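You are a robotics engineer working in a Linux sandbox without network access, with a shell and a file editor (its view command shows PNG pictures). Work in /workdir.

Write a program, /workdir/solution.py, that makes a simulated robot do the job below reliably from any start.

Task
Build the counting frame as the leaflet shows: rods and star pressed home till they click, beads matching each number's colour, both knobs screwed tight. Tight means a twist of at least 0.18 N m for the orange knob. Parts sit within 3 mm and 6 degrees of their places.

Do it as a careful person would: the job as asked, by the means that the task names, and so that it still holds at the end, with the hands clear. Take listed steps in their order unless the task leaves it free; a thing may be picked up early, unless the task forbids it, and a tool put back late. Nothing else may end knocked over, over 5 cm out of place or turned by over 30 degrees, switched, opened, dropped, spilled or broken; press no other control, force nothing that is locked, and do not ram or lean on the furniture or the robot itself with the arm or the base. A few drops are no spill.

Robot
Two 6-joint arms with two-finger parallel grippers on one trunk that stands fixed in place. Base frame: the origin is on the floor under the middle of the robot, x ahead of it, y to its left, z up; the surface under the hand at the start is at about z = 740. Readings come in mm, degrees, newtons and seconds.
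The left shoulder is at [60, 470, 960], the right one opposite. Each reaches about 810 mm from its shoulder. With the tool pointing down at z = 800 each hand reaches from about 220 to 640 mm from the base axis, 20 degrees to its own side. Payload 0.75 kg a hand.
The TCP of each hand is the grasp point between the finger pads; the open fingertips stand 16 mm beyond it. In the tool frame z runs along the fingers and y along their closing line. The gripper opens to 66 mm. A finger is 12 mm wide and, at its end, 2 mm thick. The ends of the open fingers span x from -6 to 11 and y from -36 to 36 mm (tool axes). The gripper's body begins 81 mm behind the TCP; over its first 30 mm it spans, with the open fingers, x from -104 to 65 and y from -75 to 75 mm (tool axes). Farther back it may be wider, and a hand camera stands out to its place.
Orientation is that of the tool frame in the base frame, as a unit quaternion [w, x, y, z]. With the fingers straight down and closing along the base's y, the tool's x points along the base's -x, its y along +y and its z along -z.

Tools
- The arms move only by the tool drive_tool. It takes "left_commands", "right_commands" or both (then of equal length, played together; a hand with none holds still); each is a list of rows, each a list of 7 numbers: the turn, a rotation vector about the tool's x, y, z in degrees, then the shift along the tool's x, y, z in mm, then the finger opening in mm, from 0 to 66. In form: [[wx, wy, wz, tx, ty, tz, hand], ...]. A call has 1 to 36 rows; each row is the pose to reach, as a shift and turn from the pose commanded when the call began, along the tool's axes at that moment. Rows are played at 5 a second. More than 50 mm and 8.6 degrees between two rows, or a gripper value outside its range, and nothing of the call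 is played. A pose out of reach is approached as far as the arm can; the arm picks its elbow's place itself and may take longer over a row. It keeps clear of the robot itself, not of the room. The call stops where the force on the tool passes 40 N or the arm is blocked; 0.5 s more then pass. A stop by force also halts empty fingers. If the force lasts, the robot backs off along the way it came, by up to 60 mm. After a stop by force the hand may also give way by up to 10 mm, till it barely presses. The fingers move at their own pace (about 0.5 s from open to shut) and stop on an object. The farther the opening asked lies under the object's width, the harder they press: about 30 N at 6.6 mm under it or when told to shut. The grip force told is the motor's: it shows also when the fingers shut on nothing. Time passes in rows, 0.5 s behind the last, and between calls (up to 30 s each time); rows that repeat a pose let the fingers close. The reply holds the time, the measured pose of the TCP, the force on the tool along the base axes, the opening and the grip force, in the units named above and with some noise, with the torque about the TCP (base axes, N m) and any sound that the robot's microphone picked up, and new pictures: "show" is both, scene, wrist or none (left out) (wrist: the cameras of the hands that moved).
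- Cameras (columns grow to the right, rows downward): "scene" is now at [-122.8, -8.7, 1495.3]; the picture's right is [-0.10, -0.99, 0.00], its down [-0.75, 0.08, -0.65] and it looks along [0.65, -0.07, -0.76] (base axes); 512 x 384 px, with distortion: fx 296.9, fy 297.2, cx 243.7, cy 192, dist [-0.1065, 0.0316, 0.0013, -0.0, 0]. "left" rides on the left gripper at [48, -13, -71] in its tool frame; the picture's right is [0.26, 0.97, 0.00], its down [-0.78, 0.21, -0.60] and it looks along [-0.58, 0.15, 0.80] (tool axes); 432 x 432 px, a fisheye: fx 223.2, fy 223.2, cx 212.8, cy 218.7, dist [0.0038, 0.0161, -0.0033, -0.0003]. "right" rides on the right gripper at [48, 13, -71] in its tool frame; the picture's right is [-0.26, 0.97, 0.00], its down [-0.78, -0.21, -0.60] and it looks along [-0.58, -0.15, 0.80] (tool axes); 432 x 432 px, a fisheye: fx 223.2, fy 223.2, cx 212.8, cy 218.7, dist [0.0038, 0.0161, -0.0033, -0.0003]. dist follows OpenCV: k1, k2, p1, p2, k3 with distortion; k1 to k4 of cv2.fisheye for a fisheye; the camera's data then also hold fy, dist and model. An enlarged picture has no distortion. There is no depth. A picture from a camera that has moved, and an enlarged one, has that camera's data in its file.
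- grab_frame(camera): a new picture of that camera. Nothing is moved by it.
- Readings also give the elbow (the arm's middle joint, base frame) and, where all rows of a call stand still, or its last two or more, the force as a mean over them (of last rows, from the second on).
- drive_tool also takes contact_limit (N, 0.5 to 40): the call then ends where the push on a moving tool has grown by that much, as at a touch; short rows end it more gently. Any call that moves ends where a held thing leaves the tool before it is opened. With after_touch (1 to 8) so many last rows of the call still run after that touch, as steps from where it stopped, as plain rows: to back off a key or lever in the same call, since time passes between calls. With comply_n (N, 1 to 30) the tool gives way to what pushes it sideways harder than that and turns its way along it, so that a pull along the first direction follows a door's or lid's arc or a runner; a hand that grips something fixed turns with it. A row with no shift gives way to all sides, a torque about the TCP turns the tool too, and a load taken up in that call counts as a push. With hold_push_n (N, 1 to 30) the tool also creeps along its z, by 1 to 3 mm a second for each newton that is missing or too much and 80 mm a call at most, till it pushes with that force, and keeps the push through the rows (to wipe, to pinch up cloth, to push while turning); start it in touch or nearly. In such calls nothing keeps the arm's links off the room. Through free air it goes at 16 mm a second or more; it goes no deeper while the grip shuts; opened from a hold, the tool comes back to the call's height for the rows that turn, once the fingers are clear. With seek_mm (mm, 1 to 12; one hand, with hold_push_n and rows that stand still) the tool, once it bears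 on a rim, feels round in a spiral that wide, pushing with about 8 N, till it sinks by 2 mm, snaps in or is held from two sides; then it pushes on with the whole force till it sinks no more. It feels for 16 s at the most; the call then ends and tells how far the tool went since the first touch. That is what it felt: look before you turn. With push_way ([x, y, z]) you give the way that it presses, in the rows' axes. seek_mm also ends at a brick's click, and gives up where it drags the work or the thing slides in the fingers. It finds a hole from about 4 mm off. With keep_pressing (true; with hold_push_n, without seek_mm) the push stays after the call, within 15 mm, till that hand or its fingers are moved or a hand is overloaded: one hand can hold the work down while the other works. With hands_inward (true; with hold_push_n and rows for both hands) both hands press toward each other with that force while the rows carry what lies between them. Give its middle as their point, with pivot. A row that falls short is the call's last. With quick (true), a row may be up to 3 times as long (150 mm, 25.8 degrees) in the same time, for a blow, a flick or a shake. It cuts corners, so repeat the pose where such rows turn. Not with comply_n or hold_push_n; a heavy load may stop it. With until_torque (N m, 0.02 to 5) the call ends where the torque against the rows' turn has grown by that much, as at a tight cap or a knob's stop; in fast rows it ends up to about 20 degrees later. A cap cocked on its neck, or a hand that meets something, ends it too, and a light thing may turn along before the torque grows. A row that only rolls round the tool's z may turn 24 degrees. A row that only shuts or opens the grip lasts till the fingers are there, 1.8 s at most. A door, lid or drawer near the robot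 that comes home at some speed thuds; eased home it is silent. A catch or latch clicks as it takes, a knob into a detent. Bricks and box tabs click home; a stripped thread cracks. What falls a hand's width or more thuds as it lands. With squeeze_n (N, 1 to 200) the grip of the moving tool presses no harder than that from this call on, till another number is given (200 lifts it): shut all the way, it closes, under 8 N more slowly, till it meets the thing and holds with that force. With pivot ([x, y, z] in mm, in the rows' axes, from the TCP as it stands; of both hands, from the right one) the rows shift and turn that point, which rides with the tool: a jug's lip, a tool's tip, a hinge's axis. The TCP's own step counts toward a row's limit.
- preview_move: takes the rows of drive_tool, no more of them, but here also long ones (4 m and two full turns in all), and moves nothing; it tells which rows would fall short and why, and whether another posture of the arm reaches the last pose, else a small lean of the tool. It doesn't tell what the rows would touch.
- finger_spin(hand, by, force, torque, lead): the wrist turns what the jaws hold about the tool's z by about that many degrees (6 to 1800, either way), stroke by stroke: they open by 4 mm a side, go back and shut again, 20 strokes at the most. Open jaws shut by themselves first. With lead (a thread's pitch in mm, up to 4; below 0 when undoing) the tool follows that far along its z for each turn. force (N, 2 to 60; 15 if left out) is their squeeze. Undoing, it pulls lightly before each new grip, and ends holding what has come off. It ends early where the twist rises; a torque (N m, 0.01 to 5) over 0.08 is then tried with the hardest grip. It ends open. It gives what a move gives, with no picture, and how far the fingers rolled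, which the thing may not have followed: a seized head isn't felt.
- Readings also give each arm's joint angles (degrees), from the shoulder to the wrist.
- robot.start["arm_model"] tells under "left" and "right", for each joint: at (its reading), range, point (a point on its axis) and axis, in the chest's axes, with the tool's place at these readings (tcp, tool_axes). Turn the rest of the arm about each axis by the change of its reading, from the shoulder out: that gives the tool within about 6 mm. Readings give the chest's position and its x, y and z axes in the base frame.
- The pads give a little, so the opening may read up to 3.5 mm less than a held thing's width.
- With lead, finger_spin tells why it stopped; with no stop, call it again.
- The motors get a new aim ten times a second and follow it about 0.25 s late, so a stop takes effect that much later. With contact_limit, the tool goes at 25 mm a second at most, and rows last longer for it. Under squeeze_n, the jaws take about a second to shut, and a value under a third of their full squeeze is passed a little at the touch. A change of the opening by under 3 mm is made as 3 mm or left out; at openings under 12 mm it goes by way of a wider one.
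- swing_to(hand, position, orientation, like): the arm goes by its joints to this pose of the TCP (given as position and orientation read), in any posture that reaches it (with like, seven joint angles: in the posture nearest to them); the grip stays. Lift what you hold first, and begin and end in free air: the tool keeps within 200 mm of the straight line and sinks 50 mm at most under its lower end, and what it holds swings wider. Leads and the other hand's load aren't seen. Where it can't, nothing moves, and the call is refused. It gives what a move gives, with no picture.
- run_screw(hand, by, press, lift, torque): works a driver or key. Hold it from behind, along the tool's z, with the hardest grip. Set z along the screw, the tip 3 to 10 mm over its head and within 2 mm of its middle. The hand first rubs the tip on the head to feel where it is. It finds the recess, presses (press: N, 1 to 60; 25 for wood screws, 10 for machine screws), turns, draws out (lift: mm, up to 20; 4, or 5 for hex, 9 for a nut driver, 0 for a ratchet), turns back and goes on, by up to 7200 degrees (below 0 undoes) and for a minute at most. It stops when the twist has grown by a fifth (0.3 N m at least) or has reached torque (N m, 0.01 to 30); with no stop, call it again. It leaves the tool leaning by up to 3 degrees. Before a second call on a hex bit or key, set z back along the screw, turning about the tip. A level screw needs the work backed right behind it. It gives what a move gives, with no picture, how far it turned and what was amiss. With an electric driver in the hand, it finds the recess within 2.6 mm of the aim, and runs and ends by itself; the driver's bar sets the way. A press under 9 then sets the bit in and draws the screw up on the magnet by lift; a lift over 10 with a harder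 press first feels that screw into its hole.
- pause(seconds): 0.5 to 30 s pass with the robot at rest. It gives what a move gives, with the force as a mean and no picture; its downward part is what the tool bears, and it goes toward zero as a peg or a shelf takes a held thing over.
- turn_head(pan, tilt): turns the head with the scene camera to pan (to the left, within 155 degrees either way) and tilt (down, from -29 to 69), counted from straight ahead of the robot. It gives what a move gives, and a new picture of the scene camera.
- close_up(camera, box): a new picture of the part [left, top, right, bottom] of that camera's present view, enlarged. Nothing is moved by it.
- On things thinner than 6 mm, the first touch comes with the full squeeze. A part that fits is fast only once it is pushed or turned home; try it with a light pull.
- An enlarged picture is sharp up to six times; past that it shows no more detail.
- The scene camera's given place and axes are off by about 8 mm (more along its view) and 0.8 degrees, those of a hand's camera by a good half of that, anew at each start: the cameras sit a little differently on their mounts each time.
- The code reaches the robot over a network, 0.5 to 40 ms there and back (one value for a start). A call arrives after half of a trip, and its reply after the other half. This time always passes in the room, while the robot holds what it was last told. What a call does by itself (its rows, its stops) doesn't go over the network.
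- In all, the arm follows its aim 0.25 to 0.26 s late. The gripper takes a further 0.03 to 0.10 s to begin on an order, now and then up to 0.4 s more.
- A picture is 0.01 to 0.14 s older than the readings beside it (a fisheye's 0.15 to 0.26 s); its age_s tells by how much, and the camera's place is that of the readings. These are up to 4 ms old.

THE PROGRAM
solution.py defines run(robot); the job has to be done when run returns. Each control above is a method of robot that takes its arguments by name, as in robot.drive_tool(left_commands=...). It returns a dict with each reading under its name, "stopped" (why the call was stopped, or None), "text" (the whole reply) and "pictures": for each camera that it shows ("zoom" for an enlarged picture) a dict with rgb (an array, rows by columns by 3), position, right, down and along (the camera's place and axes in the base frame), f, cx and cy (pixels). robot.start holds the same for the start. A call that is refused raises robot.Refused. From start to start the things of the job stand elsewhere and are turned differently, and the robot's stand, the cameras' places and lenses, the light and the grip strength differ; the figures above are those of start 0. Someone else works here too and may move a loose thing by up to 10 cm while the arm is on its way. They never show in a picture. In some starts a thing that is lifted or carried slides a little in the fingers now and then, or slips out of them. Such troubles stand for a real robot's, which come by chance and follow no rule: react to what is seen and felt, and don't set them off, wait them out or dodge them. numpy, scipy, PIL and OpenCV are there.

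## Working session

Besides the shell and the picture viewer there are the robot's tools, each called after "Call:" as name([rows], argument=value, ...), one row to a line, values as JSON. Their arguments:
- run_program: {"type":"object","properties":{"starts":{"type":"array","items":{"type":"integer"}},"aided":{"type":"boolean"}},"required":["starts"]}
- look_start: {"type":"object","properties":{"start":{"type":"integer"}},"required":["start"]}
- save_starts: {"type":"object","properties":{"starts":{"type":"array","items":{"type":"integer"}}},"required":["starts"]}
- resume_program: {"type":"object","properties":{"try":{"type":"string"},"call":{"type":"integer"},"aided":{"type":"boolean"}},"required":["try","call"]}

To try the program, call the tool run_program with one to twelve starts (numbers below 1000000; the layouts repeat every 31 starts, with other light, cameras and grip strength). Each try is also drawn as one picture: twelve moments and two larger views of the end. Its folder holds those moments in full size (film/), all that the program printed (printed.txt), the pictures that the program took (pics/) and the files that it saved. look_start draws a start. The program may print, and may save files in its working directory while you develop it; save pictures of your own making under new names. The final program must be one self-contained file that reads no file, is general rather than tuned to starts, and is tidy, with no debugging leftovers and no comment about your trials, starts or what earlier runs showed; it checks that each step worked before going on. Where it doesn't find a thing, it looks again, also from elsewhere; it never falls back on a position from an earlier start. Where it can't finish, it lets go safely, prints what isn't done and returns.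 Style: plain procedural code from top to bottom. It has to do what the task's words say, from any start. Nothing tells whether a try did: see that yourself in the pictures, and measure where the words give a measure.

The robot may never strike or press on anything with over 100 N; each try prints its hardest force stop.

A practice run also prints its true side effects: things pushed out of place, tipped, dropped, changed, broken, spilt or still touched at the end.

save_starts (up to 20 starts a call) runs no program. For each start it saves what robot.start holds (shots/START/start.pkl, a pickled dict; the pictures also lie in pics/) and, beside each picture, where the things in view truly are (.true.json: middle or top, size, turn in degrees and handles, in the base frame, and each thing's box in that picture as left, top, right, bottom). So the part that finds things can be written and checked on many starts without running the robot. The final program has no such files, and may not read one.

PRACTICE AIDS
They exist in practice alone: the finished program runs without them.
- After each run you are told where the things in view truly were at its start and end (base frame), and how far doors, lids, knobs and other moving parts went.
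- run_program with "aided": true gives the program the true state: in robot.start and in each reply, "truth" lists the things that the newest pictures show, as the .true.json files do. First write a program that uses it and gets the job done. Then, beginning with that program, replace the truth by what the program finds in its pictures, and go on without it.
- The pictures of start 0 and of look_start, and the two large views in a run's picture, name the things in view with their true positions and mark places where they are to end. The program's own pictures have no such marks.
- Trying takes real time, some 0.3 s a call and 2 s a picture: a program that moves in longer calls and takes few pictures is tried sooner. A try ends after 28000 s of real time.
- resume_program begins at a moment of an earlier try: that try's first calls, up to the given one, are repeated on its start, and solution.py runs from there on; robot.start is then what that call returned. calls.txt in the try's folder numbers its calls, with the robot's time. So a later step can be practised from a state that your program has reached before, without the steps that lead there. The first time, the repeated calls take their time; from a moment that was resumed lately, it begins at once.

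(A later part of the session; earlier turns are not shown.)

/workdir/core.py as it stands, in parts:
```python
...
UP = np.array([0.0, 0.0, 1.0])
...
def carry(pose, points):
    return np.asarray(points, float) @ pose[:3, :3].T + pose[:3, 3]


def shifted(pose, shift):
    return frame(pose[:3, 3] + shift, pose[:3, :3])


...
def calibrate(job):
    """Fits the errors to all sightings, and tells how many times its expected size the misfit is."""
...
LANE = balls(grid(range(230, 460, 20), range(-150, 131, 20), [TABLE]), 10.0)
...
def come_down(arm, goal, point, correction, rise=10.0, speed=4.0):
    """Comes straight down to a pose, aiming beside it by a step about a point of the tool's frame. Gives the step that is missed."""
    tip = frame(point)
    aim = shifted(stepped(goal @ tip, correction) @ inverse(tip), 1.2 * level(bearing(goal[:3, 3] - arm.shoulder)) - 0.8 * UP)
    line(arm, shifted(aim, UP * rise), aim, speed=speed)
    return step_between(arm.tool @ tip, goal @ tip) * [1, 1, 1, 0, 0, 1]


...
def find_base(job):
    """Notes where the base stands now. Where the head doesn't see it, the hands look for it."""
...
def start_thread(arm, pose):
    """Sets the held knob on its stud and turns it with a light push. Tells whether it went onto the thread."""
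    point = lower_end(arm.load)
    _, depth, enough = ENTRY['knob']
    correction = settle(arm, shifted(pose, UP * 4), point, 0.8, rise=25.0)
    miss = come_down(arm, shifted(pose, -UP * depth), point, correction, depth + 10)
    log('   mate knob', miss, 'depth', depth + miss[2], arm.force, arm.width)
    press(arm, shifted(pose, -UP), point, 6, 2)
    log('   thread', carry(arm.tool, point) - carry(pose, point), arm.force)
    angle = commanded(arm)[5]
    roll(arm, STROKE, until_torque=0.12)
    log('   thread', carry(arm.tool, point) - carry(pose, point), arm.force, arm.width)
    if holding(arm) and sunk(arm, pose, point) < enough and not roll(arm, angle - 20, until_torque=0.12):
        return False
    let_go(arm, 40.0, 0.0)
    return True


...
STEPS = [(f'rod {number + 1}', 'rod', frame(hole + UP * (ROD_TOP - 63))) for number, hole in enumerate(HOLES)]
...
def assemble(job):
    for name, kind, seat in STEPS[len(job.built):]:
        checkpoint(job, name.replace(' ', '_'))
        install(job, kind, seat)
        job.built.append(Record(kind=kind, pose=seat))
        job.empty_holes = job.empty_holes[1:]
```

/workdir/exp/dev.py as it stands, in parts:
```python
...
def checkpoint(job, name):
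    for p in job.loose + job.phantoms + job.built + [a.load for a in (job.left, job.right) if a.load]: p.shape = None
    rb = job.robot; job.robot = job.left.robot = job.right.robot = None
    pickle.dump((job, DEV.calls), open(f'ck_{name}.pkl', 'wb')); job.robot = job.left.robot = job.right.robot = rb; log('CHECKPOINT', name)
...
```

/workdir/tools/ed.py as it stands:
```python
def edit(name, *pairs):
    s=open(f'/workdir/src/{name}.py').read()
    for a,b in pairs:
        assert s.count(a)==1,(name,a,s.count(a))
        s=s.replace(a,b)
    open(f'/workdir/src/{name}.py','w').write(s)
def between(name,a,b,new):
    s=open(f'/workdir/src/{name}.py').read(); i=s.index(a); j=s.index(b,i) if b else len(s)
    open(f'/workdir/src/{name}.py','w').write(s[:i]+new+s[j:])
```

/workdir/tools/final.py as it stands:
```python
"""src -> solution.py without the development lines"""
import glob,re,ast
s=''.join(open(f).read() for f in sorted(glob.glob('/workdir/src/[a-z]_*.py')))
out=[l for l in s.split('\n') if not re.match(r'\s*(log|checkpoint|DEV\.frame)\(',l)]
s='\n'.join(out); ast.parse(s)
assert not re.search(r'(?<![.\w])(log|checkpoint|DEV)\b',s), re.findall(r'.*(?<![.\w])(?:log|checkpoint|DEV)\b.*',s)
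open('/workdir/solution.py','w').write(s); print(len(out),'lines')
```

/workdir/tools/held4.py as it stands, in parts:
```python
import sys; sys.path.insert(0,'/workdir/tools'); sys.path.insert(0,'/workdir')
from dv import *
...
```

```bash
cd /workdir; cat src/d_base.py src/e_calibration.py src/g_survey.py
```

```text
# ---------------------------------------------------------------- the base
# Its frame lies in the middle of its top, with x from digit 1 to digit 4 and y toward the back.

BASE_HEIGHT, BASE_HALF = 30.0, np.array([145.0, 60.0, 0.0])
COLOURS = ('purple', 'blue', 'red', 'green')
HOLES = np.array([[along, 18.0, 0.0] for along in (-75, -25, 25, 75)])
POSTS = np.array([[along, 18.0, 0.0] for along in (-122, 122)])
STUD_TOP = 117.0
DIGIT_STROKES = (
    [[(-7, 8.9), (0.4, 14.9), (0.3, -15)], [(-7, -15), (7.7, -15)]],
    [[(-8.2, 9.5), (-6.2, 12.6), (-3.4, 14.3), (0.2, 15), (3.8, 14), (7, 11.3), (8.3, 7.4), (8.1, 4.1), (6.5, 1.2),
      (-9.1, -15), (8.4, -15.1)]],
    [[(-7.2, 11.4), (-4.6, 13.9), (0, 15), (3.6, 14.2), (7, 11.6), (8.2, 6.9), (6.7, 3.8), (4.3, 1.7), (0.9, 0.5), (-2.1, 0.6)],
     [(0.4, 0.7), (4.4, -0.4), (7.8, -3.4), (8.8, -8.4), (6.9, -12), (3.9, -14.3), (-1.1, -15.2), (-5.1, -13.9), (-7.9, -11.3)]],
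    [[(4.6, -14.9), (4.7, 14.8), (-10.4, -6.2), (9.9, -6.2)]])


def distance_to_segments(points, starts, ends):
    """The distance of each point from the nearest of these line segments."""
    spans, offsets = ends - starts, points[..., None, :] - starts
    share = np.clip(np.sum(offsets * spans, -1) / np.maximum(np.sum(spans * spans, -1), 1e-9), 0, 1)
    return length(offsets - share[..., None] * spans).min(-1)


def stroke_outline(strokes, middle, radius=2.69):
    """The outline of a digit that is drawn with a round pen."""
    starts = np.array([[*point, 0.0] for stroke in strokes for point in stroke[:-1]]) + middle
    ends = np.array([[*point, 0.0] for stroke in strokes for point in stroke[1:]]) + middle
    pieces = [ring(corner, radius, 7) for corner in np.unique(np.vstack([starts, ends]), axis=0)]
    for start, end in [*zip(starts, ends), *zip(ends, starts)]:
        count, way = max(round(length(end - start) / 2.5), 1), unit(end - start)
        points = start + np.outer((np.arange(count) + 0.5) / count, end - start) + radius * np.cross(way, UP)
        pieces.append((points, np.tile(way, (count, 1))))
    points, tangents = map(np.vstack, zip(*pieces))
    outside = distance_to_segments(points + 0.8 * np.cross(tangents, UP), starts, ends) > radius + 0.79
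    return points[outside], tangents[outside]


DIGITS = [(*stroke_outline(strokes, hole - [0, 50, 0]), colour) for strokes, hole, colour in zip(DIGIT_STROKES, HOLES, COLOURS)]
DIGIT_MIDDLES = np.array([points.mean(0) for points, _, _ in DIGITS])
BASE_FACE = np.array([[along, across, 0.0] for along in (-88, 88) for across in (-52, 25)])


def base_shape(empty_holes):
    holes = [(*map(np.vstack, zip(*[ring(hole, 4.18) for hole in HOLES[empty_holes]])), 'hole')] if empty_holes else []
    return lambda eye: DIGITS + holes


def base_guesses(view, height):
    """Poses of the base at which patches of the digits' paints stand in a row, the best first."""
    spots = [patches(view, painted(view.image, colour), height, 40, 520) for colour in COLOURS]
    guesses = []
    for first, second in itertools.combinations(range(4), 2):
        model = DIGIT_MIDDLES[second] - DIGIT_MIDDLES[first]
        for one, other in itertools.product(spots[first], spots[second]):
            scale = length(other - one) / length(model)
            if not 0.75 < scale < 1.33:
                continue
            axes = turn(UP * (bearing(other - one) - bearing(model)))
            places = one + scale * (DIGIT_MIDDLES - DIGIT_MIDDLES[first]) @ axes.T
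            misses = np.array([min(length(found - place), default=99) for found, place in zip(spots, places)])
            if np.sum(misses < 9) >= 3:
                middle = view.pose[:3, 3] + (places.mean(0) - view.pose[:3, 3]) / scale
                guesses.append((np.minimum(misses, 9).sum(), frame(middle - axes @ DIGIT_MIDDLES.mean(0), axes)))
    return [pose for _, pose in sorted(guesses, key=lambda guess: guess[0])]


def base_in_view(job, view, expected=None):
    """The base as fitted in a view, or None. It is sought where expected, then by its digits."""
    shape, best = base_shape(job.empty_holes), None
    guesses = base_guesses(view, job.table + BASE_HEIGHT)[:4]
    for guess in guesses if expected is None else [expected] + guesses:
        part = fit([view], new_part(shape, guess, [10, 10, 10, 4, 4, 4]), (6, 4, 3, 2, 1, 1))
        if part.support > 0.45 and part.count > 70 and (best is None or part.count > best.count):
            best = part
            if part.support > 0.7:
                break
    return best


# ---------------------------------------------------------------- calibration
# Every view of the base tells where a camera truly was. From these follow the errors of the joints
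# and of the cameras' mounts. A new placement begins whenever the base may have moved.

ARM_SPREAD = np.array([0.8] * 3 + [2.5] * 3 + [0.25] * 9 + [3.5, 3.5, 5.0, 0.3, 0.3, 0.3])
SCENE_SPREAD = np.array([8.0, 8.0, 16.0, 0.8, 0.8, 0.8])


def add_sighting(job, view, base):
    doubt = np.linalg.inv(base.certainty + 1e-3 * np.eye(6)) + np.diag([0.2] * 3 + [0.04] * 3) ** 2
    if view.joints is not None:
        slack = 0.07 * jacobian(view.camera, view.joints, base.pose[:3, 3])
        doubt += slack @ slack.T
    job.sightings.append(Record(camera=view.camera, joints=view.joints, seen=inverse(view.pose) @ base.pose,
                                weight=np.linalg.inv(np.linalg.cholesky(doubt)), placement=len(job.placements) - 1))


def calibration_misfits(values, job):
    """How badly the sightings agree, given the cameras' errors, the table's height and the placements."""
    placements = np.array([frame([x, y, values[48] + BASE_HEIGHT], yaw=yaw) for x, y, yaw in values[49:].reshape(-1, 3)])
    misfits = []
    for camera, error in zip((job.left, job.right, job.scene), np.split(values[:48], [21, 42])):
        own = [sighting for sighting in job.sightings if sighting.camera is camera]
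        if not own:
            continue
        if camera is job.scene:
            eyes = camera.given @ stepped(np.eye(4), error)
        else:
            joints = np.array([sighting.joints for sighting in own])
            eyes = forward(camera, joints + joint_errors(joints, error)) @ stepped(camera.mount, error[15:])
        steps = step_between(placements[[sighting.placement for sighting in own]], eyes @ np.array([sighting.seen for sighting in own]))
        misfits.append(np.einsum('nij,nj->ni', np.array([sighting.weight for sighting in own]), steps))
    prior = np.r_[values[:48] / np.r_[ARM_SPREAD, ARM_SPREAD, SCENE_SPREAD], (values[48] - TABLE) / 1.0]
    return np.r_[np.vstack(misfits).ravel(), prior]


def calibrate(job):
    """Fits the errors to all sightings, and tells how many times its expected size the misfit is."""
    values = np.r_[job.left.error, job.right.error, job.scene.error, job.table, np.ravel(job.placements)]
    result = least_squares(calibration_misfits, values, args=(job,), method='lm', ftol=1e-5)
    values = result.x
    job.left.error, job.right.error, job.scene.error = np.split(values[:48], [21, 42])
    job.table, job.placements = values[48], list(values[49:].reshape(-1, 3))
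    x, y, yaw = job.placements[-1]
    job.base = frame([x, y, job.table + BASE_HEIGHT], yaw=yaw)
    for arm in (job.left, job.right):
        arm.tool = true_tool(arm, arm.joints)
    return np.sqrt(np.sum(result.fun ** 2) / (6 * len(job.sightings)))


def viewing_pose(arm, target, distance, swivel=0.0, tilt=20.0, roll=0.0):
    """A pose from which the hand's camera sees the target past its fingertips, or None."""
    heading = bearing(target - arm.shoulder) + swivel * arm.sign
    for more in range(0, 25, 3):
        axes = tool_axes(heading, tilt + more, roll * arm.sign)
        pose = frame(target - axes @ (unit([-0.15, 0.04 * arm.sign, 1]) * distance + arm.mount[:3, 3]), axes)
        pose[2, 3] = max(pose[2, 3], TABLE + 210)
        if room_in_joints(arm, pose) > 4:
            return pose
    return None


def base_from_head(job):
    """Finds the base with the head's camera. Gives the close view and the fit, or None."""
    regions = [[[x, y + across, job.table] for x in (near, near + 330) for across in (-220, 220)]
               for near, y in ((370, 0), (190, 0), (300, -200), (300, 200))]
    for region in ([carry(job.base, BASE_FACE * 1.3)] if job.base is not None else []) + regions:
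        base = base_in_view(job, look(job, job.scene, region))
        if base and base.pose[0, 3] < 700:
            view = look(job, job.scene, carry(base.pose, BASE_FACE), 8)
            base = base_in_view(job, view, base.pose)
            if base:
                return view, base
    return None


def add_placement(job, view, base):
    job.placements.append(np.array([*base.pose[:2, 3], yaw_of(base.pose)]))
    job.base = frame([*base.pose[:2, 3], job.table + BASE_HEIGHT], yaw=yaw_of(base.pose))
    add_sighting(job, view, base)


def sight_base(job, arm, stations):
    """Views the base from these stations of a hand's camera, and tells how many showed it."""
    face, count = carry(job.base, BASE_FACE), 0
    for station in stations:
        pose = viewing_pose(arm, face.mean(0), *station)
        if pose is None or not swing(arm, pose):
            continue
        view = look(job, arm, face, 12 if arm.error.any() else 45)
        base = base_in_view(job, view)
        if base:
            add_sighting(job, view, base)
            count += 1
    return count


def learn_errors(job):
    """Calibrates both arms and all cameras on the base where it stands."""
    stations = ((330, 0, 15, 0), (320, 40, 25, 75), (470, 25, 35, -60), (480, -10, 35, 40), (330, -45, 25, -75), (300, -15, 5, 60))
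    for _ in range(3):
        job.sightings, job.placements = [], []
        found = base_from_head(job)
        if found is None:
            continue
        add_placement(job, *found)
        counts = []
        for arm in (job.left, job.right):
            counts.append(sight_base(job, arm, stations))
            swing(arm, parked(arm))
        if min(counts) >= 4 and calibrate(job) < 2.5:
            return
        job.left.error, job.right.error, job.scene.error, job.table = np.zeros(21), np.zeros(21), np.zeros(6), TABLE
    raise Stuck('the base is not seen well enough to calibrate the cameras on it')


def new_job(robot):
    """Parks the arms, so that the head's camera sees the whole table, and sets up the records."""
    job = Record(robot=robot, left=new_arm(robot, 'left'), right=new_arm(robot, 'right'), table=TABLE, base=None,
                 empty_holes=[0, 1, 2, 3], loose=[], built=[], phantoms=[], earlier=[], rims=np.zeros((0, 4)), holder=np.zeros((0, 4)), lane=LANE)
    for arm in (job.left, job.right):
        swing(arm, parked(arm))
    picture = robot.turn_head(pan=0, tilt=50)['pictures']['scene']
    job.scene = Record(side='scene', lens=picture, given=picture_pose(picture), error=np.zeros(6), balance=None)
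    return job


# ---------------------------------------------------------------- what lies on the table
# Obstacles are rows of balls: x, y, z and radius.

TILES = ((545, 0), (545, -340), (545, 340), (330, -260), (330, 260), (330, 0))
PLATFORM_EDGE, PLATFORM_TOP, LEAFLET_EDGE, TRAY_DEPTH = 180.0, 835.0, 715.0, 312.0


def balls(points, radius):
    points = np.reshape(points, (-1, 3))
    return np.c_[points, np.full(len(points), radius)]


def grid(*ticks):
    return np.array(list(itertools.product(*ticks)), float)


def balls_of(kind):
    if kind == 'rod':
        return balls(grid([0], [0], np.linspace(-59, 59, 21)), 4.0)
    if kind == 'rail':
        return balls(np.vstack([grid(np.linspace(-129, 129, 31), [-8, 8], [0]), UP * 9]), 6.2)
    half = HEIGHTS[kind] / 2 - 3
    return balls([ring(UP * height, RADII[kind] - 3, 14)[0] for height in (-half, 0, half)], 3.2)


BALLS = {kind: balls_of(kind) for kind in HEIGHTS}
BLOCK_BALLS = balls(grid(np.linspace(-138, 138, 24), np.linspace(-53, 53, 10), [-7]), 7.5)
POST_BALLS = np.vstack([balls(grid([0], [0], np.arange(5, 92, 7)), 9.5), balls(grid([0], [0], np.arange(95, 114, 6)), 4.5)])
SHOULDER_BALLS = balls([ring([60, side, height], 75, 20)[0] for side in (470, -470) for height in range(850, 1000, 25)], 15.0)
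LANE = balls(grid(range(230, 460, 20), range(-150, 131, 20), [TABLE]), 10.0)


def placed(pose, cloud):
    return np.c_[carry(pose, cloud[:, :3]), cloud[:, 3]]


def obstacles(job, without=None):
    """All that a hand has to keep clear of, but for one part or one post, given by its number."""
    clouds = [SHOULDER_BALLS, job.rims, job.holder, placed(job.base, BLOCK_BALLS)]
    clouds += [placed(job.base @ frame(post), POST_BALLS) for number, post in enumerate(POSTS) if number is not without]
    clouds += [placed(job.base @ part.pose, BALLS[part.kind]) for part in job.built if part is not without]
    clouds += [placed(part.pose, BALLS[part.kind]) for part in job.loose if part is not without]
    return np.vstack(clouds)


def tray_rims(job, views):
    """The rims of the white trays, from the near part of the table as seen from above."""
    cell = 4.0
    xs, ys = np.arange(230, 600, cell), np.arange(-620, 620, cell)
    places = grid(xs, ys, [job.table + 17]).reshape(len(xs), len(ys), 3)
    white = np.zeros(places.shape[:2], np.uint8)
    for view in views:
        colours = sample(view.image, project(view, places))
        white |= in_picture(view, project(view, places)) & (colours[..., 2] > 0.8 * colours[..., 0]) & (colours.min(-1) > 75)
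    rims = [np.zeros((0, 4))]
    for contour in cv2.findContours(cv2.morphologyEx(white, cv2.MORPH_OPEN, np.ones((3, 3))), cv2.RETR_EXTERNAL, cv2.CHAIN_APPROX_SIMPLE)[0]:
        corners = cv2.boxPoints(cv2.minAreaRect(contour))[:, ::-1] * cell + [xs[0], ys[0]]
        one, other = np.c_[corners[np.argsort(corners[:, 0])[:2]], np.full(2, job.table + 11)]
        if cv2.contourArea(contour) * cell ** 2 > 8000 and 150 < length(other - one) < 320:
            across = unit(other - one)
            back = np.cross(across, UP) * np.sign(across[1])
            corners = np.array([one, other, other, one]) + 7 * np.outer([1, -1, -1, 1], across) + np.outer([9, 9, TRAY_DEPTH, TRAY_DEPTH], back)
            rims += [balls(np.linspace(start, end, 32), 7.0) for start, end in zip(corners, np.roll(corners, 1, 0))]
    return np.vstack(rims)


def in_line(view, points, cloud, margin):
    """The share of these points that a view shows within a margin of the balls of a cloud."""
    scale = length(cloud[:, :3] - view.pose[:3, 3]) / view.focal
    gaps = length(project(view, np.reshape(points, (-1, 1, 3))) - project(view, cloud[:, :3])) * scale - cloud[:, 3]
    return np.mean(gaps.min(1, initial=np.inf) < margin)


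def on_the_frame(job, view, part):
    """Whether what looks like a part is rather something of the frame itself, or the rods' holder."""
    if part.kind == 'rail':
        blocks = [job.holder] + [placed(job.base, BLOCK_BALLS)] * bool(job.empty_holes)
        return any(in_line(view, carry(part.pose, RAIL_HOLES), block, 4.0) > 0.45 for block in blocks)
    alike = [placed(job.base @ seat, BALLS[kind]) for _, kind, seat in STEPS[:len(job.built) + 1] if kind == part.kind]
    if part.kind == 'rod':
        alike += [placed(job.base @ frame(post), POST_BALLS) for post in POSTS]
        if upright(part):
            alike = [np.vstack([*alike, placed(job.base, BLOCK_BALLS)])]
        elif part.support < 0.45:
            alike.append(job.holder + [0, 0, 0, 12])
    points = placed(part.pose, BALLS['rod'])[:, :3] if part.kind == 'rod' else part.pose[:3, 3]
    return any(in_line(view, points, cloud, 7.0) > 0.6 for cloud in alike)


def believable(job, view, parts):
    """Those of these parts that lie loose, but for any at a place where a hand has looked for it in vain."""
    return [part for part in parts if part.pose[0, 3] < LEAFLET_EDGE + 10 and not on_the_frame(job, view, part)
            and all(other.kind != part.kind or length(other.pose[:3, 3] - part.pose[:3, 3]) > 12 for other in job.phantoms)]


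def distinct(parts):
    """These parts with the clearest first, and each only once."""
    kept = []
    for part in sorted(parts, key=lambda part: -part.support * min(part.count, 40)):
        if all(length(part.pose[:3, 3] - other.pose[:3, 3]) > 20 for other in kept):
            kept.append(part)
    return kept


def loose_parts(job, views, kind):
    """The loose parts of a kind that these views of one camera show, but for fallen rods."""
    if kind == 'rail':
        return believable(job, views[0], rails_in_views(job, views))
    return [part for view in views for part in believable(job, view, standing_rods(job, view) if kind == 'rod' else painted_parts(job, view, kind))]


def head_views(job):
    return [look(job, job.scene, grid([x - 175, x + 185], [y - 175, y + 175], [job.table, job.table + 60])) for x, y in TILES]


def note_holder(job):
    """Takes the holder to lie under the row of standing rods, once all four are seen."""
    rods = np.array([part.pose[:3, 3] for part in job.loose if part.kind == 'rod' and upright(part)])
    if len(rods) == 4 and length(rods - rods.mean(0)).max() < 85:
        way = np.linalg.svd(rods - rods.mean(0))[2][0]
        middle = np.append(rods.mean(0)[:2], job.table + HOLDER_TOP - 8)
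        job.holder = balls(middle + grid(np.arange(-92, 93, 11.5), [-8, 8]) @ [way, np.cross(UP, way)], 8.5)


def survey(job):
    """Looks the whole table over with the head's camera and notes the loose parts and the trays."""
    views = head_views(job)
    job.rims, job.loose = tray_rims(job, views), []
    for kind, count in {'rod': 4, 'rail': 1, 'knob': 2, 'star': 1, 'purple': 1, 'blue': 2, 'red': 3, 'green': 4}.items():
        count -= sum(part.kind == kind for part in [*job.built, job.left.load, job.right.load] if part)
        job.loose += distinct(loose_parts(job, views, kind))[:count] if count else []
    note_holder(job)
    log('survey', [(p.kind, *p.pose[:3, 3].round().astype(int).tolist(), round(p.pose[2, 2].item(), 1), round(float(p.support), 2)) for p in job.loose])
```

```bash
cd /workdir; cat src/h_hand.py src/h_search.py src/i_drag.py; sed -n 10,42p src/f_parts.py
```

```text
# ---------------------------------------------------------------- moving among things

FINGER_BOXES = np.array([[[-7, 0, 4], [9, 4, 16]], [[-11, 0, -20], [13, 9, 4]], [[-18, 0, -48], [18, 16, -20]], [[-26, 0, -81], [26, 25, -48]]], float)
BODY_BOXES = np.array([[[34, -26, -100], [63, 26, -58]], [[-45, -75, -112], [65, 75, -81]], [[-104, -30, -140], [-45, 30, -88]],
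                       [[-55, -55, -260], [65, 55, -112]]], float)
CORNERS = grid([0, 1], [0, 1], [0, 1])


def hand_boxes(opening, load=None):
    """The hand and what it holds, as the low and high corners of boxes in the tool's frame."""
    finger = FINGER_BOXES + [0, opening / 2, 0]
    boxes = [finger, np.sort(finger * [1, -1, 1], 1), BODY_BOXES]
    if load:
        cloud = placed(load.grip, BALLS[load.kind][::2])
        boxes.append(np.stack([cloud[:, :3] - cloud[:, 3:], cloud[:, :3] + cloud[:, 3:]], 1))
    return np.vstack(boxes)


def clearance(pose, boxes, cloud):
    """How far the hand at this pose stays from the obstacles and from the robot's platform."""
    local = carry(inverse(pose), cloud[:, :3])
    near = np.all((local > boxes[:, 0].min(0) - 40) & (local < boxes[:, 1].max(0) + 40), 1)
    outside = np.maximum(np.maximum(boxes[:, 0] - local[near, None], local[near, None] - boxes[:, 1]), 0)
    corners = carry(pose, boxes[:, None, 0] + CORNERS * (boxes[:, None, 1] - boxes[:, None, 0]))
    platform = np.maximum(corners[..., 0] - PLATFORM_EDGE, corners[..., 2] - PLATFORM_TOP).min()
    return min(np.min(length(outside) - cloud[near, 3:], initial=30.0), platform)


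def lowest(pose, boxes):
    return carry(pose, boxes[:, None, 0] + CORNERS * (boxes[:, None, 1] - boxes[:, None, 0]))[..., 2].min()


def raised(arm, pose, height):
    """The joints for this pose lifted to a height, and drawn in as far as the arm's reach asks."""
    inward = level(bearing(arm.shoulder - pose[:3, 3]))
    for back in range(0, 200, 15):
        joints = joints_for(arm, shifted(pose, UP * max(height - pose[2, 3], 0) + inward * back))
        if joints[2] > JOINT_RANGE[2, 0] or height <= pose[2, 3]:
            break
    return joints


def between(start, end, stride=3.5):
    count = int(np.max(np.abs(end - start) * [1, 1, 1, 0.6, 0.6, 0.5]) / stride) + 1
    return list(np.linspace(start, end, count + 1)[1:])


def travel(job, arm, goal, opening=None):
    """Goes to a pose in free air by the lowest way that is clear of everything."""
    if arm.adrift:
        swing(arm, arm.tool)
    cloud, boxes = obstacles(job), hand_boxes(arm.width if arm.load else max(arm.width, opening or 0), arm.load)

    def tightness(start, end):
        postures = between(start, end, 1.5)
        rooms = [min(clearance(pose, boxes, cloud), lowest(pose, boxes) - job.table - 8) for pose in true_tool(arm, np.array(postures))]
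        return np.sum(np.maximum(18 - np.array(rooms), 0) ** 2) + 100 * max(-4 - min(map(room_of, postures)), 0)

    ways = []
    for height in np.arange(min(arm.tool[2, 3], goal[2, 3]), job.table + 380, 25):
        stops = [arm.joints, raised(arm, arm.tool, height), raised(arm, goal, height), joints_for(arm, goal)]
        costs = [tightness(start, end) for start, end in zip(stops, stops[1:])]
        ways.append((sum(costs), height, stops))
        if costs[1] < 10:
            break
    stops = min(ways, key=lambda way: way[:2])[2]
    log('   way', [(int(c), int(h)) for c, h, _ in ways])
    follow(arm, [joints for start, end in zip(stops, stops[1:]) if np.abs(end - start).max() > 0.05 for joints in between(start, end)] or stops[-1:], opening)


def retire(job, arm):
    """Takes a hand out of the other's way and out of the head's view. A load is kept low and crosswise."""
    if arm.tool[1, 3] * arm.sign < 380 or arm.tool[0, 3] > 300:
        pose = frame([270, arm.sign * 430, TABLE + 210], tool_axes(90 * np.sign(-arm.joints[5]))) if arm.load else parked(arm)
        travel(job, arm, pose)
        swing(arm, pose)


def other_arm(job, arm):
    return job.right if arm is job.left else job.left


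def make_way(job, arm):
    retire(job, other_arm(job, arm))


def nearest_arm(job, place):
    return min(job.left, job.right, key=lambda arm: length(place[:2] - arm.shoulder[:2]))


def lift(arm, rise, speed=10.0):
    follow(arm, [raised(arm, arm.tool, arm.tool[2, 3] + height) for height in np.linspace(0, rise, int(rise / speed) + 2)[1:]])


def commanded(arm):
    return backward(arm, arm.command)


def press(arm, pose, point, force, rows=8):
    """Presses down with a point of the tool's frame, harder row by row, while the tool heads for the pose."""
    joints = joints_for(arm, pose)
    lead = np.degrees(jacobian(arm, joints, carry(pose, point))[2]) * -force / 1000 / STIFFNESS
    start, end = commanded(arm), rest_command(arm, joints) + lead + 0.5 * droop(arm, joints)[1] * np.eye(6)[1]
    return play(arm, [*np.linspace(start, end, rows + 1)[1:], end, end])


def come_down(arm, goal, point, correction, rise=10.0, speed=4.0):
    """Comes straight down to a pose, aiming beside it by a step about a point of the tool's frame. Gives the step that is missed."""
    tip = frame(point)
    aim = shifted(stepped(goal @ tip, correction) @ inverse(tip), 1.2 * level(bearing(goal[:3, 3] - arm.shoulder)) - 0.8 * UP)
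    line(arm, shifted(aim, UP * rise), aim, speed=speed)
    return step_between(arm.tool @ tip, goal @ tip) * [1, 1, 1, 0, 0, 1]


def settle(arm, goal, point, tolerance, span=0.0, rise=10.0):
    """Comes down to a pose till that is exact, and gives the correction for the joints' friction.
    The span is how far the held thing stands out from the point."""
    correction, short = np.zeros(6), 0
    for gain in (0.7, 0.5, 0.4, 0.4):
        miss = come_down(arm, goal, point, correction, rise, max(rise / 5, 4.0))
        log('   settle', miss)
        short += miss[2] < -7
        if short == 2 or miss[2] < -16:
            raise Mishap(f'the {arm.side} hand came down on something')
        correction, rise = correction + gain * np.clip(miss, -6, 6), 10.0
        if length(miss[:2]) + span * abs(np.radians(miss[5])) < tolerance and abs(miss[2]) < 2.0:
            break
    return correction


def set_grip(arm, opening):
    play(arm, [commanded(arm)] * 2, opening)


def let_go(arm, opening, rise=45.0):
    """Opens the fingers with the arm at ease, and lifts the hand off."""
    play(arm, [rest_command(arm, arm.joints)] * 2)
    set_grip(arm, opening)
    arm.load = None
    if rise:
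        lift(arm, rise)


def pinches(arm, place, tilt):
    """Tool axes with a level closing line and this tilt, from all sides that the arm may come from."""
    swivels = range(-150, 151, 15) if tilt == 0 else range(-90, 91, 15)
    return [tool_axes(bearing(place - arm.shoulder) + swivel, tilt) for swivel in swivels]


def ease(arm, poses):
    """A mark for how well the arm's joints manage these poses; it falls steeply near their limits."""
    joints = np.array([joints_for(arm, pose) for pose in poses])
    room = min(map(room_of, joints))
    return min(room, 12) / 4 + 3 * min(room - 2, 0) - np.abs(joints[:, 3]).max() / 50 - np.abs(joints[:, 5]).max() / 150


# ---------------------------------------------------------------- looking again

def hand_views(job, places):
    """Views of these places on the table from above, each by the nearer hand's camera."""
    for x, y in places:
        place = np.array([x, y, job.table])
        arm = nearest_arm(job, place)
        pose = None if arm.load else viewing_pose(arm, place, 340, 0, 5)
        if pose is not None:
            make_way(job, arm)
            travel(job, arm, pose, OPEN)
            yield look(job, arm, place + grid([-140, 140], [-140, 140], [0]))


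def back_off(job):
    """Lifts the hands off whatever they were at. What they hold stays in them."""
    for arm in (job.left, job.right):
        if holding(arm):
            lift(arm, 40.0 * (arm.tool[2, 3] < job.table + 250))
        elif arm.tool[2, 3] < job.table + 250:
            let_go(arm, min(max(arm.width + 10, 24.0), OPEN), 40.0)
        else:
            arm.load = None


def find_base(job):
    """Notes where the base stands now. Where the head doesn't see it, the hands look for it."""
    retire(job, job.left)
    retire(job, job.right)
    found = base_from_head(job)
    if found is None:
        x, y = job.base[:2, 3]
        for view in hand_views(job, [(x, y), (x + 60, y - 60), (x + 60, y + 60), (x - 40, y - 100), (x - 40, y + 100)]):
            base = base_in_view(job, view, job.base)
            if base:
                found = view, base
                break
        retire(job, job.left)
        retire(job, job.right)
    if found is None:
        raise Stuck('the base is not to be seen')
    add_placement(job, *found)


def hidden_parts(job, views, kind):
    """The loose parts of a kind with fallen rods too. The hands seek those only where the platform hides them from the head."""
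    fallen = [rod for view in views if kind == 'rod' for rod in believable(job, view, fallen_rods(job, view))
              if view.camera is job.scene or (rod.pose[0, 3] < 250 and rod.support > 0.45)]
    return distinct(loose_parts(job, views, kind) + fallen)


def search(job, kind):
    """Looks for a part that the survey has missed: once more with the head's camera, then with the hands'."""
    places = [(x, side * y) for side in (1, -1) for x, y in ((230, 110), (420, 60), (280, 330), (540, 260), (540, 460))]
    for views in itertools.chain([head_views(job)], ([view] for view in hand_views(job, places))):
        found = hidden_parts(job, views, kind)
        log('search', kind, [(*p.pose[:3, 3].round().astype(int).tolist(), round(float(p.support), 2)) for p in found])
        if found:
            job.loose.append(found[0])
            return
    job.phantoms = []


# ---------------------------------------------------------------- bringing the base within reach
# The base is too far off for upright work and too heavy to lift. Drawn by a post, it follows like a trailer.

TRAILER, WORKING_PLACE = 225.0, 285 - 10j
PULLS = np.array([[post, heading, distance] for post in (0, 1) for heading in range(0, 360, 15) for distance in (20, 45, 80, 130, 190)], float)


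def spots(states, points):
    """Where points of the base's top lie for states of x, y and yaw, as complex numbers."""
    return (states[..., 0] + 1j * states[..., 1])[..., None] + np.exp(1j * np.radians(states[..., 2:])) * (points[..., 0] + 1j * points[..., 1])


def pulled(states, pulls, share=1.0):
    """The states after pulls of post, heading and distance."""
    post = (POSTS[:, 0] + 1j * POSTS[:, 1])[pulls[..., 0].astype(int)]
    yaw, heading = np.radians(states[..., 2]), np.radians(pulls[..., 1])
    skew = wrap(yaw + np.angle(post) - heading, 2 * np.pi)
    turned = yaw + 2 * np.arctan(np.tan(skew / 2) * np.exp(-share * pulls[..., 2] / TRAILER)) - skew
    middle = states[..., 0] + 1j * states[..., 1] + share * pulls[..., 2] * np.exp(1j * heading) + post * (np.exp(1j * yaw) - np.exp(1j * turned))
    return np.stack([middle.real, middle.imag, np.degrees(turned)], -1)


def crowding(states, cloud):
    """How far the base, with a margin round it, reaches into things or beyond the free part of the table."""
    local = (cloud[:, 0] + 1j * cloud[:, 1] - spots(states, np.zeros((1, 2)))) * np.exp(-1j * np.radians(states[..., 2:]))
    depth = np.minimum(BASE_HALF[0] - np.abs(local.real), BASE_HALF[1] - np.abs(local.imag)) + cloud[:, 3] + 12
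    corners = spots(states, grid([-1, 1], [-1, 1]) * BASE_HALF[:2]).real
    return np.maximum.reduce([depth.max(-1, initial=0), 215 - corners.min(-1), corners.max(-1) - LEAFLET_EDGE])


def astray(states):
    """How far the base's ends are from standing across the table at the working place."""
    ends = spots(states, POSTS * [1, 0, 0]) - WORKING_PLACE
    return np.minimum(*(np.abs(ends - way * 1j * POSTS[:, 0]).max(-1) for way in (1, -1)))


def free_arms(job):
    return [arm for arm in (job.left, job.right) if not arm.load]


def plan_pull(job):
    """The first of the few pulls that best bring the base to the working place."""
    cloud = np.vstack([job.rims[::2], *(placed(part.pose, BALLS[part.kind])[::5] for part in job.loose)])
    states, firsts, costs, best = job.placements[-1][None], np.zeros(1, int), np.zeros(1), []
    cloud = cloud[(np.abs(cloud[:, 1]) < 420) & (cloud[:, 2] < job.table + BASE_HEIGHT + 10)]
    for depth in range(5):
        before, pull = np.divmod(np.arange(len(states) * len(PULLS)), len(PULLS))
        after = pulled(states[before], PULLS[pull])
        hitch = np.stack([spots(state, POSTS[PULLS[pull, 0].astype(int), None])[:, 0] for state in (states[before], after)])
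        reach = np.min([np.abs(hitch - complex(*arm.shoulder[:2])).max(0) for arm in free_arms(job)], 0)
        swung = np.abs(after[:, 2] - states[before, 2])
        cost = costs[before] + 14 + 0.03 * PULLS[pull, 2] + 0.15 * np.maximum(reach - 620, 0) + 0.3 * swung * (swung > 25)
        order = np.argsort(np.where((reach < 715) & (swung < 36), cost + astray(after), np.inf))[:1500]
        order = order[(reach[order] < 715) & (swung[order] < 36)]
        start = crowding(states, cloud)[before[order]]
        for share in (0.33, 0.67, 1.0):
            cost[order] += 1.5 * np.maximum(crowding(pulled(states[before[order]], PULLS[pull[order]], share), cloud) - start * (1 - share), 0)
        order = order[np.argsort(cost[order] + astray(after[order]))]
        order = order[np.sort(np.unique(np.round(after[order] / [20, 20, 8]), axis=0, return_index=True)[1])][:120]
        if not len(order):
            break
        states, firsts, costs = after[order], (pull[order] if depth == 0 else firsts[before[order]]), cost[order]
        best += zip(costs + 3 * np.maximum(astray(states) - 12, 0), firsts)
    if not best:
        raise Stuck('neither post of the base is within reach')
    return PULLS[min(best)[1]]


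def plan_post_grip(job, pull):
    """The arm and the poses at which it takes the post and lets it go."""
    number, way = int(pull[0]), level(pull[1]) * pull[2]
    post, cloud, plans = carry(job.base, POSTS[number]), obstacles(job, number), []
    own, swung = placed(frame(post), POST_BALLS), pulled(job.placements[-1], pull)[2] - job.placements[-1][2]
    for arm, tilt, height in itertools.product(free_arms(job), (0, 15, 30, 45), (35, 50, 65, 82)):
        if length(post[:2] - arm.shoulder[:2]) > 760:
            continue
        for axes in pinches(arm, post, tilt):
            start = frame(post + UP * height, axes)
            end = frame(start[:3, 3] + way, turn(UP * swung) @ axes)
            mark = ease(arm, [start, end, shifted(start, UP * (160 - height)), shifted(end, UP * (160 - height))])
            mark += 3 * abs(axes[:, 1] @ unit(way)) - height / 25
            if mark > max([plan[0] for plan in plans], default=-60):
                room = min(clearance(start, hand_boxes(40), cloud), clearance(start, hand_boxes(40)[8:], own))
                plans += [(mark + 1.5 * min(room - 6, 0), arm, start, end)] * bool(room > 0)
    if not plans:
        raise Stuck('no hand can take the base by a post')
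    return max(plans, key=lambda plan: plan[0])[1:]


def pull_base(job, pull):
    """Makes one pull, unless the post is no longer where it was seen."""
    arm, start, end = plan_post_grip(job, pull)
    make_way(job, arm)
    rise = job.base[2, 3] + 160 - start[2, 3]
    travel(job, arm, shifted(start, UP * rise), 40.0)
    tip = job.base @ frame(POSTS[int(pull[0])] + UP * STUD_TOP)
    post = fitted([look(job, arm, carry(tip, [[0, 0, 0], [0, 0, -50]]), 20)], 'post', tip, [5, 5, 1, 1, 1, 0.1], (7, 4, 2.5, 1.5, 1))
    log('post', arm.side, 'support', post.support, 'shift', post.pose[:3, 3] - tip[:3, 3], 'joints', arm.joints)
    if post.support < 0.3:
        return
    shift = (post.pose[:3, 3] - tip[:3, 3]) * [1, 1, 0]
    settle(arm, shifted(start, shift), np.zeros(3), 2.5, rise=rise)
    set_grip(arm, SHUT)
    log('grip', arm.width, arm.reply[arm.side + '_grasp_force'])
    if 12 < arm.width < 22:
        line(arm, shifted(end, shift), speed=10.0)
        log('pulled', step_between(shifted(end, shift), arm.tool), arm.width, arm.force)
    let_go(arm, 40.0, rise)


def bring_base(job):
    """Draws the base till it stands across the table at the working place, within both arms' reach."""
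    mishaps, distances = 0, []
    for _ in range(16):
        distances.append(astray(job.placements[-1]))
        stalled = distances[-1] < 115 and min(distances[:-4], default=np.inf) < distances[-1] + 10
        if distances[-1] < 24 or stalled or mishaps == 3:
            break
        pull = plan_pull(job)
        log('state', job.placements[-1], 'pull', pull, 'expect', pulled(job.placements[-1], pull))
        try:
            pull_base(job, pull)
        except Mishap as mishap:
            print(f'While drawing the base: {mishap}.')
            log('MISHAP', mishap)
            mishaps += 1
            back_off(job)
        find_base(job)
    if astray(job.placements[-1]) > 125:
        raise Stuck('the base could not be brought within reach')


def set_up_base(job):
    """Brings the base to the working place, and refines the calibration there."""
    bring_base(job)
    job.lane = LANE[:0]
    for arm in free_arms(job):
        sight_base(job, arm, ((300, 0, 15, 0), (300, 30, 20, 50), (300, -30, 20, -40)))
        swing(arm, parked(arm))
    log('calibration', calibrate(job), job.placements[-1], job.table)
TRAY_FLOOR, HOLDER_FLOOR, HOLDER_TOP = 5.0, 9.0, 35.0
RAIL_HALF, PEG_HEIGHT = 135.0, 9.0
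RAIL_HOLES = np.array([[along, 0.0, 6.0] for along in (-122, -75, -25, 25, 75, 122)])


def rounded_rim(radius, height, rim):
    angles = np.radians([0, 22.5, 45, 67.5, 90])
    return list(zip(radius - rim + rim * np.cos(angles), height + np.sign(height) * rim * (np.sin(angles) - 1)))


def star_point(angle):
    corners = np.vstack([ring(level(angle) * 23, 3, 24)[0], level(angle + 36) * 14, level(angle - 36) * 14, np.zeros(3)])
    return np.vstack([corners + UP * 6.5, corners - UP * 6.5])


BODIES = {'knob': [lathe(rounded_rim(14, 12, 4) + [(14, -3.4)]), lathe([(8.7, -3.4), (8.7, -12)])],
          'star': [star_point(angle) for angle in range(0, 360, 72)],
          'post': [lathe([(9, -90), (9, -19.8), (8.2, -19)]), lathe([(4, -19), (4, -1.2), (2.8, 0)])],
          'peg': [lathe([(3.5, 6), (3.5, 14.3), (2.8, 15)])],
          'rod': [lathe([(2.8, -63), (4, -61.8), (4, 61.8), (2.8, 63)])],
          **dict.fromkeys(COLOURS, [lathe(rounded_rim(15, 9, 3.2) + rounded_rim(15, -9, 3.2))])}


def rail_shape(eye):
    """The rim and the holes of the face that is turned to the eye."""
    corners = np.array([[RAIL_HALF * x, 14.0 * y, 6.0] for x, y in ((-1, -1), (1, -1), (1, 1), (-1, 1), (-1, -1))])
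    sides = [(np.linspace(start, end, count + 2)[1:-1], np.tile(unit(end - start), (count, 1)))
             for start, end, count in zip(corners, corners[1:], (40, 8, 40, 8))]
    holes = [ring(hole, 4.45) for hole in RAIL_HOLES]
    over = [1, *np.sign(eye[[2, 2]])]
    return [(*(np.vstack(rows) * over for rows in zip(*outline)), edge) for outline, edge in ((holes, 'hole'), (sides, 'wood'))]
```

```bash
cd /workdir; grep -nE '^\s*log\(' src/*.py | grep -oE '\b[a-z_]+\(' | sort | uniq -c | sort -rn | awk '{printf "%s%s ",$2,$1}'; echo; grep -h calibration runs/04[0-8]_*/log.txt | awk '{print $4}' | sort -n | awk '{printf "%s ",$1}'; echo; grep -h "moved\|Someone" runs/048_*/printed.txt | head -5; ls runs/048_start38; cat tools/sum.sh
```

```text
log(41 carry(9 step_between(7 round(5 joints_for(4 len(3 tolist(2 min(2 mean(2 inverse(2 int(2 float(2 degrees(2 astype(2 array(2 arccos(2 sunk(1 sum(1 shifted(1 sample(1 pulled(1 project(1 painted(1 max(1 item(1 gather_edges(1 calibrate(1 abs(1 
0.57 0.58 0.61 0.62 0.63 0.63 0.65 0.66 0.66 0.66 0.67 0.67 0.67 0.68 0.7 0.7 0.71 0.71 0.71 0.72 0.72 0.73 0.73 0.73 0.73 0.74 0.74 0.74 0.75 0.75 0.76 0.76 0.77 0.77 0.79 0.79 0.79 0.8 0.81 0.81 0.81 0.82 0.84 0.84 0.88 0.89 0.89 0.89 0.9 
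calls.txt
ck_blue_bead_1.pkl
ck_blue_bead_2.pkl
ck_green_bead_1.pkl
ck_green_bead_2.pkl
ck_green_bead_3.pkl
ck_green_bead_4.pkl
ck_knob_1.pkl
ck_knob_2.pkl
ck_purple_bead_1.pkl
ck_red_bead_1.pkl
ck_red_bead_2.pkl
ck_red_bead_3.pkl
ck_rod_1.pkl
ck_rod_2.pkl
ck_rod_3.pkl
ck_rod_4.pkl
ck_the_star.pkl
ck_the_top_rail.pkl
film
film.png
fits.pkl
frames.pkl
log.txt
pics
printed.txt
solution.py
v
#!/bin/bash
for d in /workdir/runs/$1_*; do echo "== $(basename $d) $(grep -m1 -oE '^\[[0-9 s]+\] grip [0-9. ]+$' $d/log.txt)"; grep -E "MISHAP|FAILED|ALL DONE|TWIST|NOT THERE|Stuck|Error|FINAL|  \* " $d/log.txt | grep -vE "heard: snap$|torque grew|stops so far: [0-9]+, the hardest at [0-9]+ N$" | cut -c1-${2:-170} | head -${3:-14}; done
```

```bash
cd /workdir; cat > /tmp/e.py <<'EOF'
import sys; sys.path.insert(0,'/workdir/tools')
from ed import *
edit('i_drag',("    job.lane = LANE[:0]\n","    job.lane, sure = LANE[:0], len(job.sightings)\n"),
 ("    log('calibration', calibrate(job), job.placements[-1], job.table)\n","    if calibrate(job) > 2.5:\n        del job.sightings[sure:]\n        calibrate(job)\n        find_base(job)\n    log('calibration', job.placements[-1], job.table)\n"),
 ('''"""Brings the base to the working place, and refines the calibration there."""''','''"""Brings the base to the working place and refines the calibration there, unless the views disagree."""'''))
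edit('k_place',("    miss = come_down(arm, shifted(pose, -UP * depth), point, correction, depth + 10)\n    log('   mate knob', miss, 'depth', depth + miss[2], arm.force, arm.width)\n",
 "    come_down(arm, shifted(pose, -UP * depth), point, correction, depth + 10)\n    log('   mate knob', carry(arm.tool, point) - carry(pose, point), arm.force, arm.width)\n"))
edit('m_job',("    for name, kind, seat in STEPS[len(job.built):]:\n        checkpoint(job, name.replace(' ', '_'))\n","    for _, kind, seat in STEPS[len(job.built):]:\n        checkpoint(job, STEPS[len(job.built)][0].replace(' ', '_'))\n"))
edit('g_survey',("if number is not without]","if number != without]"))
EOF
python3 /tmp/e.py; python3 tools/final.py; awk 'length>136{print FILENAME":"FNR": "$0}' src/*.py | grep -v "log("
```

```text
2252 lines
src/c_vision.py:59:     return ((hue - low) % 360 < high - low) & (saturation > least * depth) & (saturation * value > (0.3 if least > 0.6 else 0.08) * depth)
src/e_calibration.py:122:                  empty_holes=[0, 1, 2, 3], loose=[], built=[], phantoms=[], earlier=[], rims=np.zeros((0, 4)), holder=np.zeros((0, 4)), lane=LANE)
src/f_parts.py:76:     outlines = [(points, tangents, edge, (points[:, 2] < hidden[0]) | (points[:, 2] > hidden[1])) for points, tangents, edge in shape_of(kind)(eye)]
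src/f_parts.py:112:     hole, neck = (np.median(sample(view.image[..., 0], project(view, carry(pose, ring(-12 * UP, radius)[0]))[None])) for radius in (2.0, 6.5))
src/f_parts.py:144:     return project(view, points + moves[:, None]), *(unit(project(view, points + 0.1 * way) - project(view, points)) for way in (tangents, normals))
src/f_parts.py:186:     edge = np.clip(length(np.sum(slopes * across[:, :, None], -1)) - length(np.sum(slopes * along[:, :, None], -1)), 0, 6).astype(np.float32)
src/f_parts.py:242:         likeness = (np.minimum(np.roll(edge, 3, 1), np.roll(edge, -3, 1)) / 2 * chart[..., 4] + chart[..., 3]) * chart[..., 5] * in_picture(view, pixels)
src/f_parts.py:283:             guesses.append(Record(pose=frame((one + other) / 2, yaw=bearing(other - one)), support=54 - np.minimum(misses, 9).sum(), count=1))
src/g_survey.py:58:     for contour in cv2.findContours(cv2.morphologyEx(white, cv2.MORPH_OPEN, np.ones((3, 3))), cv2.RETR_EXTERNAL, cv2.CHAIN_APPROX_SIMPLE)[0]:
src/g_survey.py:64:             corners = np.array([one, other, other, one]) + 7 * np.outer([1, -1, -1, 1], across) + np.outer([9, 9, TRAY_DEPTH, TRAY_DEPTH], back)
src/g_survey.py:111:     return [part for view in views for part in believable(job, view, standing_rods(job, view) if kind == 'rod' else painted_parts(job, view, kind))]
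src/h_hand.py:5: FINGER_BOXES = np.array([[[-7, 0, 4], [9, 4, 16]], [[-11, 0, -20], [13, 9, 4]], [[-18, 0, -48], [18, 16, -20]], [[-26, 0, -81], [26, 25, -48]]], float)
src/h_hand.py:70:     follow(arm, [joints for start, end in zip(stops, stops[1:]) if np.abs(end - start).max() > 0.05 for joints in between(start, end)] or stops[-1:], opening)
src/i_drag.py:7: PULLS = np.array([[post, heading, distance] for post in (0, 1) for heading in range(0, 360, 15) for distance in (20, 45, 80, 130, 190)], float)
src/i_drag.py:12:     return (states[..., 0] + 1j * states[..., 1])[..., None] + np.exp(1j * np.radians(states[..., 2:])) * (points[..., 0] + 1j * points[..., 1])
src/i_drag.py:21:     middle = states[..., 0] + 1j * states[..., 1] + share * pulls[..., 2] * np.exp(1j * heading) + post * (np.exp(1j * yaw) - np.exp(1j * turned))
src/i_drag.py:59:             cost[order] += 1.5 * np.maximum(crowding(pulled(states[before[order]], PULLS[pull[order]], share), cloud) - start * (1 - share), 0)
src/j_pick.py:28:         return [([shifted(hold_of('star', point + side, tilt), 4.0 * level(point))], 0) for point in range(0, 360, 72) for side in (90, -90)]
src/j_pick.py:37:     for mark, pose in sorted([(ease(arm, [pose, shifted(pose, UP * rise)]), pose) for pose in poses if pose[2, 2] < -0.5], key=lambda pair: -pair[0]):
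src/j_pick.py:39:             room = min(clearance(pose, boxes, cloud), clearance(shifted(pose, UP * 15), boxes, cloud), lowest(pose, boxes) - job.table + 4)
src/j_pick.py:136:         tip, disc = (contrast(shades, pixels, 2 * across) for pixels, _, across in (outline_pixels(view, pose, *outline, moves) for outline in outlines))
src/j_pick.py:140:         scores = (np.mean(marks, 0) + np.min(marks, 0)) / 2 + np.clip(2 * disc.mean(-1), -7, 24).mean(1) - 0.4 * length(moves) - 0.15 * abs(angle)
src/j_pick.py:163:     view = look(job, arm, carry(arm.tool @ load.grip, grid([-125, -75, 75, 125] if kind == 'rail' else [0], [0], [0])), RADII[kind] + 12)
src/j_pick.py:166:         seen = fitted([view], kind, shifted(swung_grip(load, angle), UP * slide), [4, 1.5, 4, 1, 3, 3 if kind in SPIN_STEP else 1], (5, 3, 2, 1.5, 1, 1))
src/j_pick.py:240:             place = frame(spot + UP * HEIGHTS[part.kind] / 2, yaw=yaw) if standing else lying(spot + UP * RADII[part.kind], yaw + 90 * arm.sign)
src/j_pick.py:256:             places = (place for place in places if best_pose(job, last, [place @ hold for hold in holds], PINCH[part.kind][2] + 18, cloud, 45)[0] > 2)
src/j_pick.py:310:         relay, spot = plan_relay(job, min(parts, key=lambda part: part.pose[0, 3]), target) if plan.mark < -2 and kind != 'rod' else (plan, None)
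src/k_place.py:39:                                                     for kind, place, least in columns for points, tangents, edge in shape_of(kind)(eye - place)]
src/k_place.py:174:         depth = max([deep for deep in range(20, 50, 5) if deep < depth - 2 and clearance(shifted(pose, -UP * deep), boxes, cloud) > 5], default=20)
src/l_fasten.py:137:     seen = look_at_part(job, arm, Record(kind='rail', pose=base @ seat)) or look_at_part(job, arm, Record(kind='rail', pose=base @ first_touch('rail', seat)))
```

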